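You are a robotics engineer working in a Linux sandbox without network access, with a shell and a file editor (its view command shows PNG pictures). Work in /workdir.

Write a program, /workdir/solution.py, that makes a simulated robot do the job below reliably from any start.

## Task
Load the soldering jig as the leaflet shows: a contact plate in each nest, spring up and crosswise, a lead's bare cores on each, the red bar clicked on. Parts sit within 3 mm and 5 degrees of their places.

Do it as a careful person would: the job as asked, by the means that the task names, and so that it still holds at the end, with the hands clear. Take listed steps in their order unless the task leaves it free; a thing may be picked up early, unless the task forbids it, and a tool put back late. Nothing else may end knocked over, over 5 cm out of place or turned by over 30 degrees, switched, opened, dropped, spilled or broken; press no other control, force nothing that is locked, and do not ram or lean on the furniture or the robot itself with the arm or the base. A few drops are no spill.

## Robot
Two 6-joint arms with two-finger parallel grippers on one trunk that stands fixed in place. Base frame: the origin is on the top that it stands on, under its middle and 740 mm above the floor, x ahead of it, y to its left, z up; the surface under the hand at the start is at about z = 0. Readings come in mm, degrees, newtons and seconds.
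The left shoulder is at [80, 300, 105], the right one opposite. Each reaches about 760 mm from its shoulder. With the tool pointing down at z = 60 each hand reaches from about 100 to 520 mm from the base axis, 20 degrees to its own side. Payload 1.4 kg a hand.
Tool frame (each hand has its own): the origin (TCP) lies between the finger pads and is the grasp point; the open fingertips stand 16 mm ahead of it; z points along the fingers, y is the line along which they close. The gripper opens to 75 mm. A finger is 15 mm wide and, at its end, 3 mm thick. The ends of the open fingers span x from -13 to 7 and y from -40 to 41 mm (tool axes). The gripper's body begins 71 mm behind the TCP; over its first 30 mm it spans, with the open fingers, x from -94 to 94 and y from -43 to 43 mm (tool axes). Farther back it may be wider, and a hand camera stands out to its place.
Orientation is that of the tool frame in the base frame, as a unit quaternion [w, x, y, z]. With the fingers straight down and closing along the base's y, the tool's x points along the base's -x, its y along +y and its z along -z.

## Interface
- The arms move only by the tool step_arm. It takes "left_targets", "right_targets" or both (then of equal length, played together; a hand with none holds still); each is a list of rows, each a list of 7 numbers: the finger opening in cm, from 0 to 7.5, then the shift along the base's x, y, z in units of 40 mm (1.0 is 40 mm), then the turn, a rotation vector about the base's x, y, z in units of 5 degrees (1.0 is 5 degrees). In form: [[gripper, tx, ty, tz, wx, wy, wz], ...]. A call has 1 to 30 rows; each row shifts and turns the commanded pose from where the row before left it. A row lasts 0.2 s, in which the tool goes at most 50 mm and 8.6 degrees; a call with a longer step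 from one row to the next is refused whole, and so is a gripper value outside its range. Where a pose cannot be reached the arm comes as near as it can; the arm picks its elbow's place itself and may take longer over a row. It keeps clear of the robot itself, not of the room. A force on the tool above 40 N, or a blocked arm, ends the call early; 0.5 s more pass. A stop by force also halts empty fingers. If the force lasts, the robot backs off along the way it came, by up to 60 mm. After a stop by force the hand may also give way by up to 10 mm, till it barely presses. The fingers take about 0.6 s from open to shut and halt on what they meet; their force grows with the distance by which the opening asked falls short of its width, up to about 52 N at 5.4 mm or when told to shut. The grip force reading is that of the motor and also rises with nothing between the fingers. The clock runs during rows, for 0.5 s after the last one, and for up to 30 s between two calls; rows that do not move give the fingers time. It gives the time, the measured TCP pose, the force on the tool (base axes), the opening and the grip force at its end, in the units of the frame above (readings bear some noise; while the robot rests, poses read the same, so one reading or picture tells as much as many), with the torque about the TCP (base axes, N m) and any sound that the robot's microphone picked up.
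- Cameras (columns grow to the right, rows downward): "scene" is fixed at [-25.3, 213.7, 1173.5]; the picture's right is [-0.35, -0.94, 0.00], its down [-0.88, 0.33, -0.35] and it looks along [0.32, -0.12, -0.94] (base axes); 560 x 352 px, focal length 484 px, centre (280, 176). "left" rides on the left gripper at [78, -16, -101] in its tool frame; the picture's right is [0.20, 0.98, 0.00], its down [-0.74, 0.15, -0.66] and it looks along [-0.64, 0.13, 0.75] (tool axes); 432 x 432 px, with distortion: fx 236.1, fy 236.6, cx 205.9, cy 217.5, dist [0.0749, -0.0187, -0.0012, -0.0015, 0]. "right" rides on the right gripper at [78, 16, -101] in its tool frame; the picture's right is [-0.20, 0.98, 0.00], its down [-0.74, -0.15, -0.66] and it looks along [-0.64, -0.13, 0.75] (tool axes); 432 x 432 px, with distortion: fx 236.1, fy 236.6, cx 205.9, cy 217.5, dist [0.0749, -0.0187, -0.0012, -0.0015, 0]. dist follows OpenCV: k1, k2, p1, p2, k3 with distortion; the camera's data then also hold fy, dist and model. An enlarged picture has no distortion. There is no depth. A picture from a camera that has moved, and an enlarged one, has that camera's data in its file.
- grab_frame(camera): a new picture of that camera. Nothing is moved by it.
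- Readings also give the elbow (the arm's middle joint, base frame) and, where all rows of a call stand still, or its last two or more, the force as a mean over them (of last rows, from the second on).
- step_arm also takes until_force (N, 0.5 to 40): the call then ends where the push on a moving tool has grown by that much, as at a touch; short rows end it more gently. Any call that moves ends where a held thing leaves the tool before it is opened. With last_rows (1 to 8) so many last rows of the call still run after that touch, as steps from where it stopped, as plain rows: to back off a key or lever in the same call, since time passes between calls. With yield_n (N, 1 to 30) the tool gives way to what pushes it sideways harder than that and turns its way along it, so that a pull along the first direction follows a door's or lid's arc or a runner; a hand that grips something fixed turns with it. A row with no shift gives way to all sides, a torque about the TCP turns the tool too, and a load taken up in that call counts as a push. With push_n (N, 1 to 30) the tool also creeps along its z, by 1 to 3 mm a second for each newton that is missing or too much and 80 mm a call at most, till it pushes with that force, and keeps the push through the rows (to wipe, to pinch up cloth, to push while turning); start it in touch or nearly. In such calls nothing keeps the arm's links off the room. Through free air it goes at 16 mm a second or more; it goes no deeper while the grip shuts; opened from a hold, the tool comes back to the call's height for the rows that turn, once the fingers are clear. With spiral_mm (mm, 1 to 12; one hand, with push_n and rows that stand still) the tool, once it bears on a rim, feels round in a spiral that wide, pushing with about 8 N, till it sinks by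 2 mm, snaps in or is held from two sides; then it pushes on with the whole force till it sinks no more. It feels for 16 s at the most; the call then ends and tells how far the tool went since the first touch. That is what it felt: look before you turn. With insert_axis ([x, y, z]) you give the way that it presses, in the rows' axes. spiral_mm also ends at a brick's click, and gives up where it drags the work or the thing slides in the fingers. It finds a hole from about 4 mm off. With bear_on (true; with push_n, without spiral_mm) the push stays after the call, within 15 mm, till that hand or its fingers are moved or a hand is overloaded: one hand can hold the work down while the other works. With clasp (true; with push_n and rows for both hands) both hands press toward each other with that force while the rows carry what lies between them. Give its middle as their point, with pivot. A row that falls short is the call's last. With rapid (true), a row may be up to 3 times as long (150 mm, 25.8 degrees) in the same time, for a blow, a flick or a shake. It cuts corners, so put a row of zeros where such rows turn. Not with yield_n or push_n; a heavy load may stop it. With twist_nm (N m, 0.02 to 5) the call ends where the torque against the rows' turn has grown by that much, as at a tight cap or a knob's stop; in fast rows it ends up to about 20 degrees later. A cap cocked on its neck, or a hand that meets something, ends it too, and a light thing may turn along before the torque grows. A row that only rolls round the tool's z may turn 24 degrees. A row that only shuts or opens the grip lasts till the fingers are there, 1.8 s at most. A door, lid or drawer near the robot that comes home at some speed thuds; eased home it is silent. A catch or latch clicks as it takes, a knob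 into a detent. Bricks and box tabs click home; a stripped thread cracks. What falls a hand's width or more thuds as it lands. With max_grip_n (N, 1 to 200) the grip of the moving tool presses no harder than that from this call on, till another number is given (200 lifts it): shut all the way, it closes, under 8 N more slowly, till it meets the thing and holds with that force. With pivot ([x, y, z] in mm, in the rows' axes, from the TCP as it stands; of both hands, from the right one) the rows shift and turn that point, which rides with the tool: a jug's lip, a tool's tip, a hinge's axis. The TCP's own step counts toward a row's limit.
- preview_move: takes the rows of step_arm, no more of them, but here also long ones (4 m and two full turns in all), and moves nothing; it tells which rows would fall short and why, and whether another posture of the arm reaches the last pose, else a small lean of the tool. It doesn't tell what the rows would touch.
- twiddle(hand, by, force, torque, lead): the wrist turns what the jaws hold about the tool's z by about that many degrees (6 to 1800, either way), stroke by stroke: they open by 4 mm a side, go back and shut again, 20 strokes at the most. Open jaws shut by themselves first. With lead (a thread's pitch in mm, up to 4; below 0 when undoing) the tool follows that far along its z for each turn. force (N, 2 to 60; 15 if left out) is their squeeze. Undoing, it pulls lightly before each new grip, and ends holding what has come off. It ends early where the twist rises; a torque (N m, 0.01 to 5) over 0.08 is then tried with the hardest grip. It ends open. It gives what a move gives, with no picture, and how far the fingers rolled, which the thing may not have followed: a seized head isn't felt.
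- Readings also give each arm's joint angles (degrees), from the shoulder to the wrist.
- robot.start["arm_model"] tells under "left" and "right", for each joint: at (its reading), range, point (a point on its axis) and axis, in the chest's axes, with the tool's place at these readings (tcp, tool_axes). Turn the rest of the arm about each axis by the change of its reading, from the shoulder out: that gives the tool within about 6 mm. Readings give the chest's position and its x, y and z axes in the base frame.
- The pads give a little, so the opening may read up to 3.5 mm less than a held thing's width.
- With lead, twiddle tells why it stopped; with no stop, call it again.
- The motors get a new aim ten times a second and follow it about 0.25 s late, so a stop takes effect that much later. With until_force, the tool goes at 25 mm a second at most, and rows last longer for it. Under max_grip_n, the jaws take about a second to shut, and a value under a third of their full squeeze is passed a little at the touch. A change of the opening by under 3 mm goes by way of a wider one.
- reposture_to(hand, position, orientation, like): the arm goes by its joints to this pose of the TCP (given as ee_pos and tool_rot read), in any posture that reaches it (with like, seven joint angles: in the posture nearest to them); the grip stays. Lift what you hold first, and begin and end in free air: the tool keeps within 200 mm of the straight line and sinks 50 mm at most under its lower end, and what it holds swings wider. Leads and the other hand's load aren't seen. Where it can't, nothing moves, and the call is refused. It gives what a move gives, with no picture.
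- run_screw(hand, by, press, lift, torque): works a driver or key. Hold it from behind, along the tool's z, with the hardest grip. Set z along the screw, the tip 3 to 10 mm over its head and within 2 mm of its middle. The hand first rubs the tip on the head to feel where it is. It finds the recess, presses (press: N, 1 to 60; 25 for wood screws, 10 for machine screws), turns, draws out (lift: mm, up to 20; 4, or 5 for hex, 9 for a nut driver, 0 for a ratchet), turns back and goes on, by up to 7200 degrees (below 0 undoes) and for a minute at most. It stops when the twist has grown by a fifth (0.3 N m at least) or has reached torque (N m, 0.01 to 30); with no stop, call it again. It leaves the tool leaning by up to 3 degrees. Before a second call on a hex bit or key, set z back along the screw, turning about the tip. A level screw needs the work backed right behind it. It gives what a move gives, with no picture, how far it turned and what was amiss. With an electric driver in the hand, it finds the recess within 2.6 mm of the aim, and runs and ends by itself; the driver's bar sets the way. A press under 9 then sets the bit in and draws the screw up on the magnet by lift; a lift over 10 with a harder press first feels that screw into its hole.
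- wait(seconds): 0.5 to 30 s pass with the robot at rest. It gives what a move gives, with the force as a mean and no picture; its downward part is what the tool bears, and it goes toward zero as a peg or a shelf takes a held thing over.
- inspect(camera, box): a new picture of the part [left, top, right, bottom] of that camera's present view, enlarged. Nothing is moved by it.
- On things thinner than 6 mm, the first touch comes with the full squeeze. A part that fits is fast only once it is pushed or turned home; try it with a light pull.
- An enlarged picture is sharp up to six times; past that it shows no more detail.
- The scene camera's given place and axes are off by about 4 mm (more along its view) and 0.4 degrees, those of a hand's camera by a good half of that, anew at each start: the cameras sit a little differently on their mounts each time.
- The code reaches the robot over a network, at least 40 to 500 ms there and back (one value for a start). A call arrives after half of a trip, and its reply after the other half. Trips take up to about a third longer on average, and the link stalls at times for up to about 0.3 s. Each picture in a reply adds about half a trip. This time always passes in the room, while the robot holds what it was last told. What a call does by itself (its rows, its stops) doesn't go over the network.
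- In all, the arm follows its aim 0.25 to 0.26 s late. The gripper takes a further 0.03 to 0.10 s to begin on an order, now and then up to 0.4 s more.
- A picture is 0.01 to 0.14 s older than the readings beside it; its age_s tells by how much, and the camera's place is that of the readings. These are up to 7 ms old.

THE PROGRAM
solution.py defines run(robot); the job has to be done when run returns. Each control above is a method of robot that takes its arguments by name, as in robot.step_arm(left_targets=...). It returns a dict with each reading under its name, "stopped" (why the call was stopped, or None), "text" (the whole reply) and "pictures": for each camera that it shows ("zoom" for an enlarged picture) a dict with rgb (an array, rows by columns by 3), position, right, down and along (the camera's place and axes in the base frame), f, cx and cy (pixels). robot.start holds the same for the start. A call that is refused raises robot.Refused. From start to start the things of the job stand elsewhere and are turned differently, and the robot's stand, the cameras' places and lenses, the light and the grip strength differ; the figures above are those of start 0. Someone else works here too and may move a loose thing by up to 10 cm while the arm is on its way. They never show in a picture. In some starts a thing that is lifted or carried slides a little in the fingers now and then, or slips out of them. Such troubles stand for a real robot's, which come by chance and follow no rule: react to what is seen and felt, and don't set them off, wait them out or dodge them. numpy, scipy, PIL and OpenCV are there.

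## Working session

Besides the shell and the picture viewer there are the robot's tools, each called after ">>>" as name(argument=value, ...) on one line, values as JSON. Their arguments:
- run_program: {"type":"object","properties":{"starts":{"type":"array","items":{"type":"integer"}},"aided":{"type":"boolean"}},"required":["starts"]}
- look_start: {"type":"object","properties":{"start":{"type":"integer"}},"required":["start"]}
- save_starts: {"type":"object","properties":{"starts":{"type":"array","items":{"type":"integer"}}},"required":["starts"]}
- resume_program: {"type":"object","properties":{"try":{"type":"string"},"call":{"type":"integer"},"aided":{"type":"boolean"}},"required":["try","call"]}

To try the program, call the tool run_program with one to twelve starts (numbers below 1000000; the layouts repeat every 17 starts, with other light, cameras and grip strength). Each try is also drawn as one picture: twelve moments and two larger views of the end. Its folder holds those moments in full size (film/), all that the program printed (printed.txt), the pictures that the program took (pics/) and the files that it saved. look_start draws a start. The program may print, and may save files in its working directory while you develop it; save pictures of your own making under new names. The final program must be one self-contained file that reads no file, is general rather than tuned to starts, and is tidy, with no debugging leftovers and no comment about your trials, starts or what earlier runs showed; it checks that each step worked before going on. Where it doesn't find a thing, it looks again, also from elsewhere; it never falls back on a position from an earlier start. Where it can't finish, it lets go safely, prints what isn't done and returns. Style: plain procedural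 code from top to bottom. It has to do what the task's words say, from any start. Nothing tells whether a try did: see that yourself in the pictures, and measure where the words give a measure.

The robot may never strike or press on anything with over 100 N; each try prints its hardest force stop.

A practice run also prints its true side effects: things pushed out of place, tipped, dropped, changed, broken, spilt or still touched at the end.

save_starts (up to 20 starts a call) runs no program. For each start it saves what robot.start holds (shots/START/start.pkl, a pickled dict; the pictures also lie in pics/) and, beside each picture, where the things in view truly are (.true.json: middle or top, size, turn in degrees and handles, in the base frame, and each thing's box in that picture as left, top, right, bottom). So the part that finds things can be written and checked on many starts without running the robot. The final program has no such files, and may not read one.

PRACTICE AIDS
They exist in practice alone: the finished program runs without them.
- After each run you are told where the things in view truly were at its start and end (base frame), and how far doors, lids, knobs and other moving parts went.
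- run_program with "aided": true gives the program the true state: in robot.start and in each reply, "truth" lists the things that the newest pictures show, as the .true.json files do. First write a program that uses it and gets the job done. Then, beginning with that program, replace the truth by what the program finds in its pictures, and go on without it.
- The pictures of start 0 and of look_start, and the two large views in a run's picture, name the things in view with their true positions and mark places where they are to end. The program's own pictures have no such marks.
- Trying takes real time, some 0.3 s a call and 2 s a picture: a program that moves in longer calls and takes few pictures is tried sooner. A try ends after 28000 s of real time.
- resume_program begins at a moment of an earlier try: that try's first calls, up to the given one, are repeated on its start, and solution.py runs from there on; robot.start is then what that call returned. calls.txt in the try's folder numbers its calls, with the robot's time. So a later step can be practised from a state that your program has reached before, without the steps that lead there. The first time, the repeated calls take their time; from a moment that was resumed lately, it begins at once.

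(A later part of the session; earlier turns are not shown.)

```bash
cd /workdir && cat src/p8_kinds.py; cat dev/build.py dev/rec.py dev/t_job.py dev/ed.py
```

```text
# ---------------------------------------------------------------------------------------------
# The three kinds of parts: how they look from above, how to hold them and where they belong

def cloud(*boxes):
    """Points all through some boxes, each given by two corners."""
    grids = [np.meshgrid(*[np.linspace(low, high, int((high - low) / 4) + 2)
                           for low, high in zip(*box)]) for box in boxes]
    return np.vstack([np.stack(grid, -1).reshape(-1, 3) for grid in grids])


def circle(centre, radius, count):
    return ring(centre, radius, count, ANY)[:, :3]


def grasp(tips, yaw, pitch, opening, widths, focus, effort=0.0, final=True):
    """A grasp in the part's frame. The fingers reach down to tips and shut to a width within
    widths; the camera watches focus. Only a final grasp may set the part in its place."""
    hand = hand_pose((0, 0, 0), yaw, pitch)
    shift = tips - point_of(hand, (0.5, 0, TIP_Z - 4))
    shift[2] = tips[2] - carry(hand, finger_points(0))[:, 2].min()
    return SimpleNamespace(hand=pose(shift) @ hand, opening=opening, widths=widths, focus=focus,
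                           effort=effort + (pitch / 25) ** 2, final=final)


def shot(focus, viewpoints, zoom, yaws=range(0, 360, 15), pitches=(-15, 0, 15, 30)):
    """How to photograph a point of a part. Each viewpoint, the point's place in the tool frame,
    gives one picture; the hand may have any of the yaws and pitches."""
    hands = [hand_pose((0, 0, 0), yaw, pitch) for yaw in yaws for pitch in pitches]
    return SimpleNamespace(focus=focus, viewpoints=np.array(viewpoints, float), zoom=zoom,
                           hands=np.array(hands))


# Of a kind: template and yaws serve to spot it on the map. points fill it, hull are its lowest
# points, and lying is its pose on a table, from which it may be turned by sway. search and check
# are the shots of it loose and placed. way_in leads it to a place, in the jig's axes, once its
# keys stand right; limits are the least and the most by which it may differ from that place.
PITCHES = (-30, -20, -10, 0, 10, 20, 28, 35)
PLATE = SimpleNamespace(
    name="plate", count=5, shape=plate_shape, locate=locate_plate, middle=np.array([0, 0, 1.5]),
    template=lambda x, y: np.select([np.hypot(x, y) < 11.5, abs(np.hypot(x, y) - 19) < 3], [1, -1]),
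    yaws=[0],
    points=np.vstack([cloud(CROSSBAR, ((-8, -8, 0), (8, 8, 3))), circle((0, 0, 3), 13, 16)]),
    hull=np.vstack([circle((0, 0, 0), DISC_RADIUS, 12), CROSSBAR]),
    lying=np.eye(4), sway=(3, 3, 3), zoom=4, keys=[(0, 0, 0)],
    search=shot((0, 0, 1.5), [(15, 0, 70)], 4),
    check=shot((0, 0, 1.5), [(15, 0, 70)], 4),
    grasps=[grasp((SPRING_X, 0, 5.8), yaw, pitch, opening, (0.3, 3), (0, 0, 5), effort)
            for yaw in (-90, 90) for pitch in PITCHES for opening, effort in ((12, 0), (7, 2))],
    places=pose([(NEST_X, lane, NEST_FLOOR) for lane in LANES], (0, 0, 180)),
    way_in=[(0, 0, 8), (0, 0, -2.5)],
    limits=[(-2.8, -2.8, -3, -1.6, -1.6, -3), (2.8, 2.8, 2.7, 1.6, 1.6, 3)])
LEAD = SimpleNamespace(
    name="lead", count=5, shape=lead_shape, locate=locate_lead, middle=np.array([82.0, 0, 0]),
    template=lambda x, y: (x < 86) * np.select([y < 2.5, abs(y - 9) < 2], [1, -1]),
    yaws=range(0, 180, 3),
    points=cloud(((-38, -10, 0), (-16, 10, 2)), ((-16, -4, 0), (4, 4, 5)),
                 ((4, -2, 0), (208, 2, 3))),
    hull=np.array([(-38, -11, -2), (-38, 11, -2), (0, 0, -6.5), (208, -5, -1), (208, 5, -1)]
                  + [(x, 0, -3) for x in range(10, 200, 10)]),
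    lying=pose((0, 0, 6.5), (0, 1.2, 0)), sway=(0.2, 0.8, 1), zoom=2, keys=[(0, 0, 0), (136, 0, 0)],
    search=shot((82, 0, 0), [(-15, 0, 110), (45, 0, 110)], 1),
    check=shot((0, 0, 0), [(8, 0, 62)], 3.5, (-105, -90, -75, 75, 90, 105), (15, 25)),
    grasps=[grasp((x, 0, -5.3), yaw, pitch, opening, (3.5, 7.5), (focus, 0, 0), effort)
            for x, yaw, focus, opening, effort in (
                (56, 0, 16, 16, 0), (46, 0, 10, 16, 0.5), (65, 0, 20, 12, 2.5),
                (112, 180, 150, 16, 2), (100, 180, 140, 12, 4))
            for pitch in PITCHES],
    places=pose([(-92.8, lane, 29) for lane in LANES]),
    way_in=[(-1.7, 0, 12), (-1.7, 0, 4.5), (3, 0, 4), (2.5, 0, -3)],
    limits=[(-2.1, -2.5, -4, -12, -2, -1.5), (4, 2.5, 1.65, 12, 2, 1.5)])
BAR = SimpleNamespace(
    name="bar", count=1, shape=bar_shape, locate=locate_bar, middle=np.array([0, 0, 12.0]),
    template=lambda x, y: np.select([(x < 146) & (y < 10), (x < 156) & (y < 22)], [1, -1]),
    yaws=range(0, 180, 3),
    points=cloud(BEAM, HANDLE),
    hull=np.array([(x, y, 0) for x in np.linspace(-146, 146, 30) for y in (-11, 11)]),
    lying=np.eye(4), sway=(1, 0.7, 1), zoom=2, keys=[(-POST_Y, 0, 0), (POST_Y, 0, 0)],
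    search=shot((0, 0, 12), [(-15, 0, 120), (45, 0, 120)], 1),
    grasps=[grasp((0, 0, 12.5), yaw, pitch, 28, (11, 19), (focus, 0, 15), abs(pitch) / 15)
            for yaw, focus in ((0, -40), (180, 40)) for pitch in PITCHES]
    + [grasp((x, 0, 1.5), yaw, pitch, 34, (17, 24), (focus, 0, 10), 5, final=False)
       for x, yaw, focus in ((-90, 0, -130), (70, 0, 30), (90, 180, 130), (-70, 180, -30))
       for pitch in (-25, 0, 20, 35)],
    places=pose((POST_X, 0, POST_TOP), [(0, 0, -90), (0, 0, 90)]),
    way_in=[(0, 0, 23), (0, -3, 16), (0, 3, 14), (0, 0, 8), (0, 0, -1)],
    limits=[(-3, -5, -4, -2, -4, -2), (3, 5, 4, 2, 4, 2)])
KINDS = [PLATE, LEAD, BAR]


# ---------------------------------------------------------------------------------------------
# Planning

def backed_off(hand):
    """Hand poses drawn back as steeply upward as the plane of the pads allows."""
    closing = hand[..., :3, 1]
    return pose(HOVER * unit((0, 0, 1) - closing * closing[..., 2:] + 1e-9)) @ hand


def effort_of(arm, hands, opening, room):
    """How awkward it is to work the fingers at these hand poses; infinite if it can't be done."""
    effort = np.full(len(hands), np.inf)
    reach = level_distance(carry(hands, [WRIST])[:, 0], shoulders(arm)[0])
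    near = np.flatnonzero((reach < 540) & (tilt_of(hands) > 125))
    if len(near):
        q, usable = solve(arm, hands[near])
        above, free = solve(arm, backed_off(hands[near]), q, rounds=4)
        fingers = carry(hands[near], finger_points(opening))
        gap = gaps_round(arm, q, room, BODY).min(0)
        usable &= free & (gap > 3) & (height_over(room.fixed, fingers) > -6)
        strain = (12 / np.minimum(spare(arm, q), spare(arm, above)).clip(1)
                  + (55 - above[:, 2]).clip(0) / 6 + (q[:, 2] - 135).clip(0) / 3)
        crowding = ((15 - gap).clip(0) / 4 + (-height_over(room.loose, fingers)).clip(0) / 2
                    + (-2 - height_over(room.close, fingers)).clip(0, 10) / 5)
        effort[near] = np.where(usable, strain + crowding, np.inf)
    return effort


def efforts(job, grasps, poses, room):
    """Effort by arm, grasp and pose of the part. It counts if a comb hides the part."""
    def effort(arm, way):
        eyes = (backed_off(poses @ way.hand) @ arm.camera)[:, None, :3, 3]
        hidden = behind_comb(carry(poses, way.focus + circle((0, 0, -2), 10, 8)), eyes).mean(1)
        return effort_of(arm, poses @ way.hand, way.opening, room) + way.effort + 12 * hidden

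    return np.array([[effort(arm, way) for way in grasps] for arm in job.arms])


def free_spots(job, kind, lying, room, count):
    """Poses in which a part could be laid down, lying so, clear of everything. Half of them are
    drawn from between the arms. A plate may also lie on the jig's base."""
    draws = RANDOM.uniform((-260, -640, 0, 0, 0, -180), (140, 640, 0, 0, 0, 180), (20000, 6))
    draws[::2, 1] = RANDOM.normal(job.arms[0].base[1, 3], 130, 10000)
    if kind is PLATE:
        draws[:, 2] = BASE_TOP * (np.abs(draws[:, :2]) + 20 < BASE_HALF).all(1)
    spots = pose(draws[:, :3], draws[:, 3:]) @ pose(-kind.middle * (1, 1, 0)) @ lying
    points = carry(spots, kind.hull)
    cells = map_cells(points)
    clear = (widened(room.everything, 16)[cells] == draws[:, 2:3]) & ~job.unseen[cells]
    return spots[(clear & on_table(job, points)).all(1)][:count]


def can_carry(arm, thing, way, target, room):
    """Whether there is a clear route for a part from where it lies to a target."""
    start, goal = solve(arm, raised(np.array([thing.pose, target]), HOVER) @ way.hand)[0]
    laden = altered(arm, q=start, held=thing, grip=inverse(way.hand), opening=0)
    return find_route(laden, goal, room) is not None


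def plan(job, thing, goals, grasps, lying, direct=True):
    """The next move that brings a part toward one of the goals: arm, grasp, target, and the goal's
    number if the target is one. Where no grasp serves both ends, the target is a spot between."""
    room = obstacles(job, thing)
    taking = efforts(job, grasps, thing.pose[None], room)
    if np.isinf(taking.min()) or not len(goals):
        return None
    taking += RANDOM.uniform(0, 2 * thing.failures, taking.shape)
    placing = efforts(job, grasps, goals, room) + (tilt_of(goals) / 25) ** 2
    placing[:, [not way.final for way in grasps]] = np.inf
    total, targets = taking + placing + (0 if direct else np.inf), goals
    if total.min() > 14:
        spots = free_spots(job, thing.kind, lying, room, 600)
        laying, onward = efforts(job, grasps, spots, room), placing.min(2, keepdims=True)
        for _ in range(3):
            by_spot = laying + (laying + onward).min((0, 1)) + 5
            onward = np.minimum(onward, by_spot.min(2, keepdims=True, initial=np.inf))
        by_spot += level_distance(spots[:, :3, 3], thing.pose[:3, 3]) / 400
        total = np.concatenate([total, taking + by_spot], 2)
        targets = np.concatenate([goals, spots])
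    for _ in range(15):
        if np.isinf(total.min()):
            break
        arm, way, target = np.unravel_index(total.argmin(), total.shape)
        note("  option", arm, way, target, total.min())
        if can_carry(job.arms[arm], thing, grasps[way], targets[target], room):
            return SimpleNamespace(arm=job.arms[arm], grasp=grasps[way], target=targets[target],
                                   goal=target if target < len(goals) else None)
        note("cannot carry")
        total[arm, :, target] += 3
        total[arm, way, target] = np.inf
    return None


def plan_by_rim(job, thing):
    """A move that takes a tipped or far plate by its rim and sets it down near by, where it
    falls upright."""
    T, room, grasps = thing.pose, obstacles(job, thing), []
    middle, floor = point_of(T, PLATE.middle), carry(T, PLATE.hull)[:, 2].min()
    outward = min(middle - shoulders(job.arms[0]), key=np.linalg.norm)
    hinge = unit(np.cross(T[:3, 2] if tilt_of(T) > 12 else outward, (0, 0, 1)) + 1e-9)
    for side, pitch in itertools.product((-90, 90), (-40, -33, -20, 0, 20, 33, 39, 44)):
        hand = hand_pose(middle, bearing_of(hinge) + side, pitch) @ pose((0, 0, 5 - TIP_Z))
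        hand = raised(hand, max(0, floor - 0.7 - carry(hand, finger_points(0))[:, 2].min()))
        grasps.append(SimpleNamespace(hand=inverse(T) @ hand, opening=38, widths=(22, 30),
                                      focus=PLATE.middle, effort=(pitch / 45) ** 2, final=True))
    attitudes = [pose(turn=hinge * (tilt_of(T) - tilt)) @ pose(-middle) @ T
                 for tilt in (tilt_of(T), 0, 25, 45, 56, 64)]
    lying, *leaning = [raised(A, -carry(A, PLATE.hull)[:, 2].min()) for A in attitudes]
    goals = np.concatenate([free_spots(job, PLATE, A, room, 200) for A in leaning])
    reach = level_distance(goals[:, :3, 3], shoulders(job.arms[0])[:, None])
    move = plan(job, thing, goals[(abs(reach - 320) < 90).any(0)], grasps, lying)
    return move and altered(move, goal=None)


def plan_unrolling(job, thing, places, direct):
    """A move for a lead. One that has rolled is turned back by leaning the hand: as it lays it
    down and, if there is room under the lead, the other way as it takes it."""
    roll = roll_of(thing.pose)
    high = height_over(job.fixed, carry(thing.pose, [(56, 0, 0)])) > 12
    for taking, laying in ((35 * high, 35), (0, 35), (0, 20), (0, 0)):
        held = roll - np.clip(roll / 2, -taking, taking)
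        left = held - np.clip(held, -laying, laying)
        grasps = [altered(way, hand=pose(turn=(-held, 0, 0)) @ way.hand) for way in LEAD.grasps]
        move = plan(job, thing, rolled(places, left), grasps, rolled(LEAD.lying, held), direct)
        if move or abs(roll) < 8:
            break
    return move


def plan_move(job, thing, places, direct):
    """The next move for a part, toward one of some places; None if there is none."""
    kind = thing.kind
    if kind is LEAD:
        return plan_unrolling(job, thing, places, direct)
    if kind is PLATE and tilt_of(thing.pose) > 50:
        return plan_by_rim(job, thing)
    move = plan(job, thing, places, kind.grasps, kind.lying, direct)
    return plan_by_rim(job, thing) if kind is PLATE and not move else move
import sys,glob,re
src=''.join(open(f).read() for f in sorted(glob.glob('/workdir/src/p*.py')))
open('/workdir/dev/sol.py','w').write(src)
final=''.join(l for l in src.splitlines(True) if not re.match(r'\s*(note|checkpoint)\(',l))
open('/workdir/dev/final.py','w').write(final)
if len(sys.argv)>1 and sys.argv[1]=='final': open('/workdir/solution.py','w').write(final)
elif len(sys.argv)>1: open('/workdir/solution.py','w').write(src+'\n'+open('/workdir/dev/rec.py').read()+'\n'+open(f'/workdir/dev/{sys.argv[2]}.py').read())
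import pickle, time, traceback, copy, os
np.set_printoptions(precision=1, suppress=True, linewidth=170)
REC=None; LIMIT=3200
class Rec:
    def __init__(s, robot):
        global REC; REC=s
        s._r=robot; s.start=robot.start; s.Refused=robot.Refused; s.n=0; s.truth={}; s.t=robot.start.get('t',0); s.views=[]; s.shown=[]; s.reply=robot.start; s.note(robot.start); s.file=open('log.txt','w')
    def note(s,r):
        for t in r.get('truth') or []: s.truth[(t['name'],tuple(t['centre']))]=t
    def __getattr__(s,n):
        def f(**k):
            if s.t>LIMIT: raise TimeoutError('dev limit')
            r=getattr(s._r,n)(**k); s.n+=1; s.note(r); s.t=r.get('t',s.t); s.reply=r
            if n!='inspect':
                odd=[l for l in r['text'].split('\n') if any(w in l for w in ('leant','out of reach','thud','sound','click','heard'))]
                if r['stopped'] or odd or r.get('heard'): note('   !',r['stopped'],odd,r.get('heard'))
            return r
        return f
def slim(v):
    v=SimpleNamespace(**vars(v)); v.maps={}; v.arm=v.arm.side; v.rgb=cv2.imencode('.jpg',v.rgb,[1,96])[1]; v.free=cv2.imencode('.png',v.free)[1]; return v
def note(what,*a):
    if what in('examine','sight','confirm'):
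        th,r,V=a; REC.shown.append((REC.n,what,th.kind.name,th.pose,r.pose,r.share,[slim(v) for v in V]))
        a=(th.kind.name,'#%d'%(len(REC.shown)-1),'at',r.pose[:3,3],'yaw %.0f tilt %.0f'%(yaw_of(r.pose),tilt_of(r.pose)),'moved',difference(r.pose,th.pose),'share %.2f/%d'%(r.share,r.edges))
        if what=='confirm' or th.kind is not PLATE: a+=(true_of(th.kind,r.pose,V[0].arm),)
    print(REC.n,'%.0f'%REC.t,what,*['%.2f'%x if isinstance(x,float) else x for x in a],file=REC.file,flush=True)
def true_of(kind,T,arm):
    L=[t for t in REC.reply.get('truth') or [] if {'plate':'contact','lead':'stripped','bar':'clamp bar'}[kind.name] in t['name']]
    if not L: return ''
    c=carry(inverse(arm.base)@T,[{'plate':(0,0,7),'lead':(81.3,0,0),'bar':(0,0,14)}[kind.name]])[0]
    t=min(L,key=lambda t:np.linalg.norm(c-t['centre'])); return 'TRUE %s y%s t%s'%(t['centre'],t['yaw'],t['tilt'])
def checkpoint(job):
    j=copy.copy(job); j.views=[]; j.arms=[copy.copy(a) for a in job.arms]; j.things=[copy.copy(t) for t in job.things]
    for a in j.arms: a.robot=None; a.sightings=[]; a.lens={k:v for k,v in a.lens.items() if k!='rgb'}; a.held=None; a.grasp=None
    for t in j.things: t.kind=t.kind.name; t.seen_by=t.seen_by and t.seen_by.side
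    import gzip; pickle.dump(j,gzip.open('cp%d.pkl'%REC.n,'wb',1)); note('checkpoint')
def restore(robot,path):
    import gzip; job=pickle.load(gzip.open(path)); robot.n=int(path.split('cp')[-1][:-4])
    for a in job.arms: a.robot=robot; a.sounds=job.sounds
    for t in job.things: t.kind=globals()[t.kind.upper()]; t.seen_by={a.side:a for a in job.arms}.get(t.seen_by)
    return job
def finish():
    pickle.dump(REC.shown,open('shown.pkl','wb')); pickle.dump(REC.views,open('views.pkl','wb'))
_spot=spot_parts
def spot_parts(job,views):
    _spot(job,views); REC.views.append([slim(v) for v in views])
    note('spotted',*['%s%s%.2f'%(t.kind.name[0],carry(t.pose,[t.kind.middle])[0].round().astype(int),t.score) for t in job.things if t.place is None])
_run=run
def run(robot):
    robot=Rec(robot)
    try:
        if robot.t>1:
            job=restore(robot,open('/workdir/tmp/resume.txt').read().strip()); print(load_jig(job))
            for a in job.arms: park(job,a)
        else: _run(robot)
    except Exception: note(traceback.format_exc()); print(traceback.format_exc())
    finish()
def sub(p,*pairs):
    s=open(p).read()
    for a,b in pairs:
        assert s.count(a)==1,(p,a,s.count(a)); s=s.replace(a,b)
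    open(p,'w').write(s)
```

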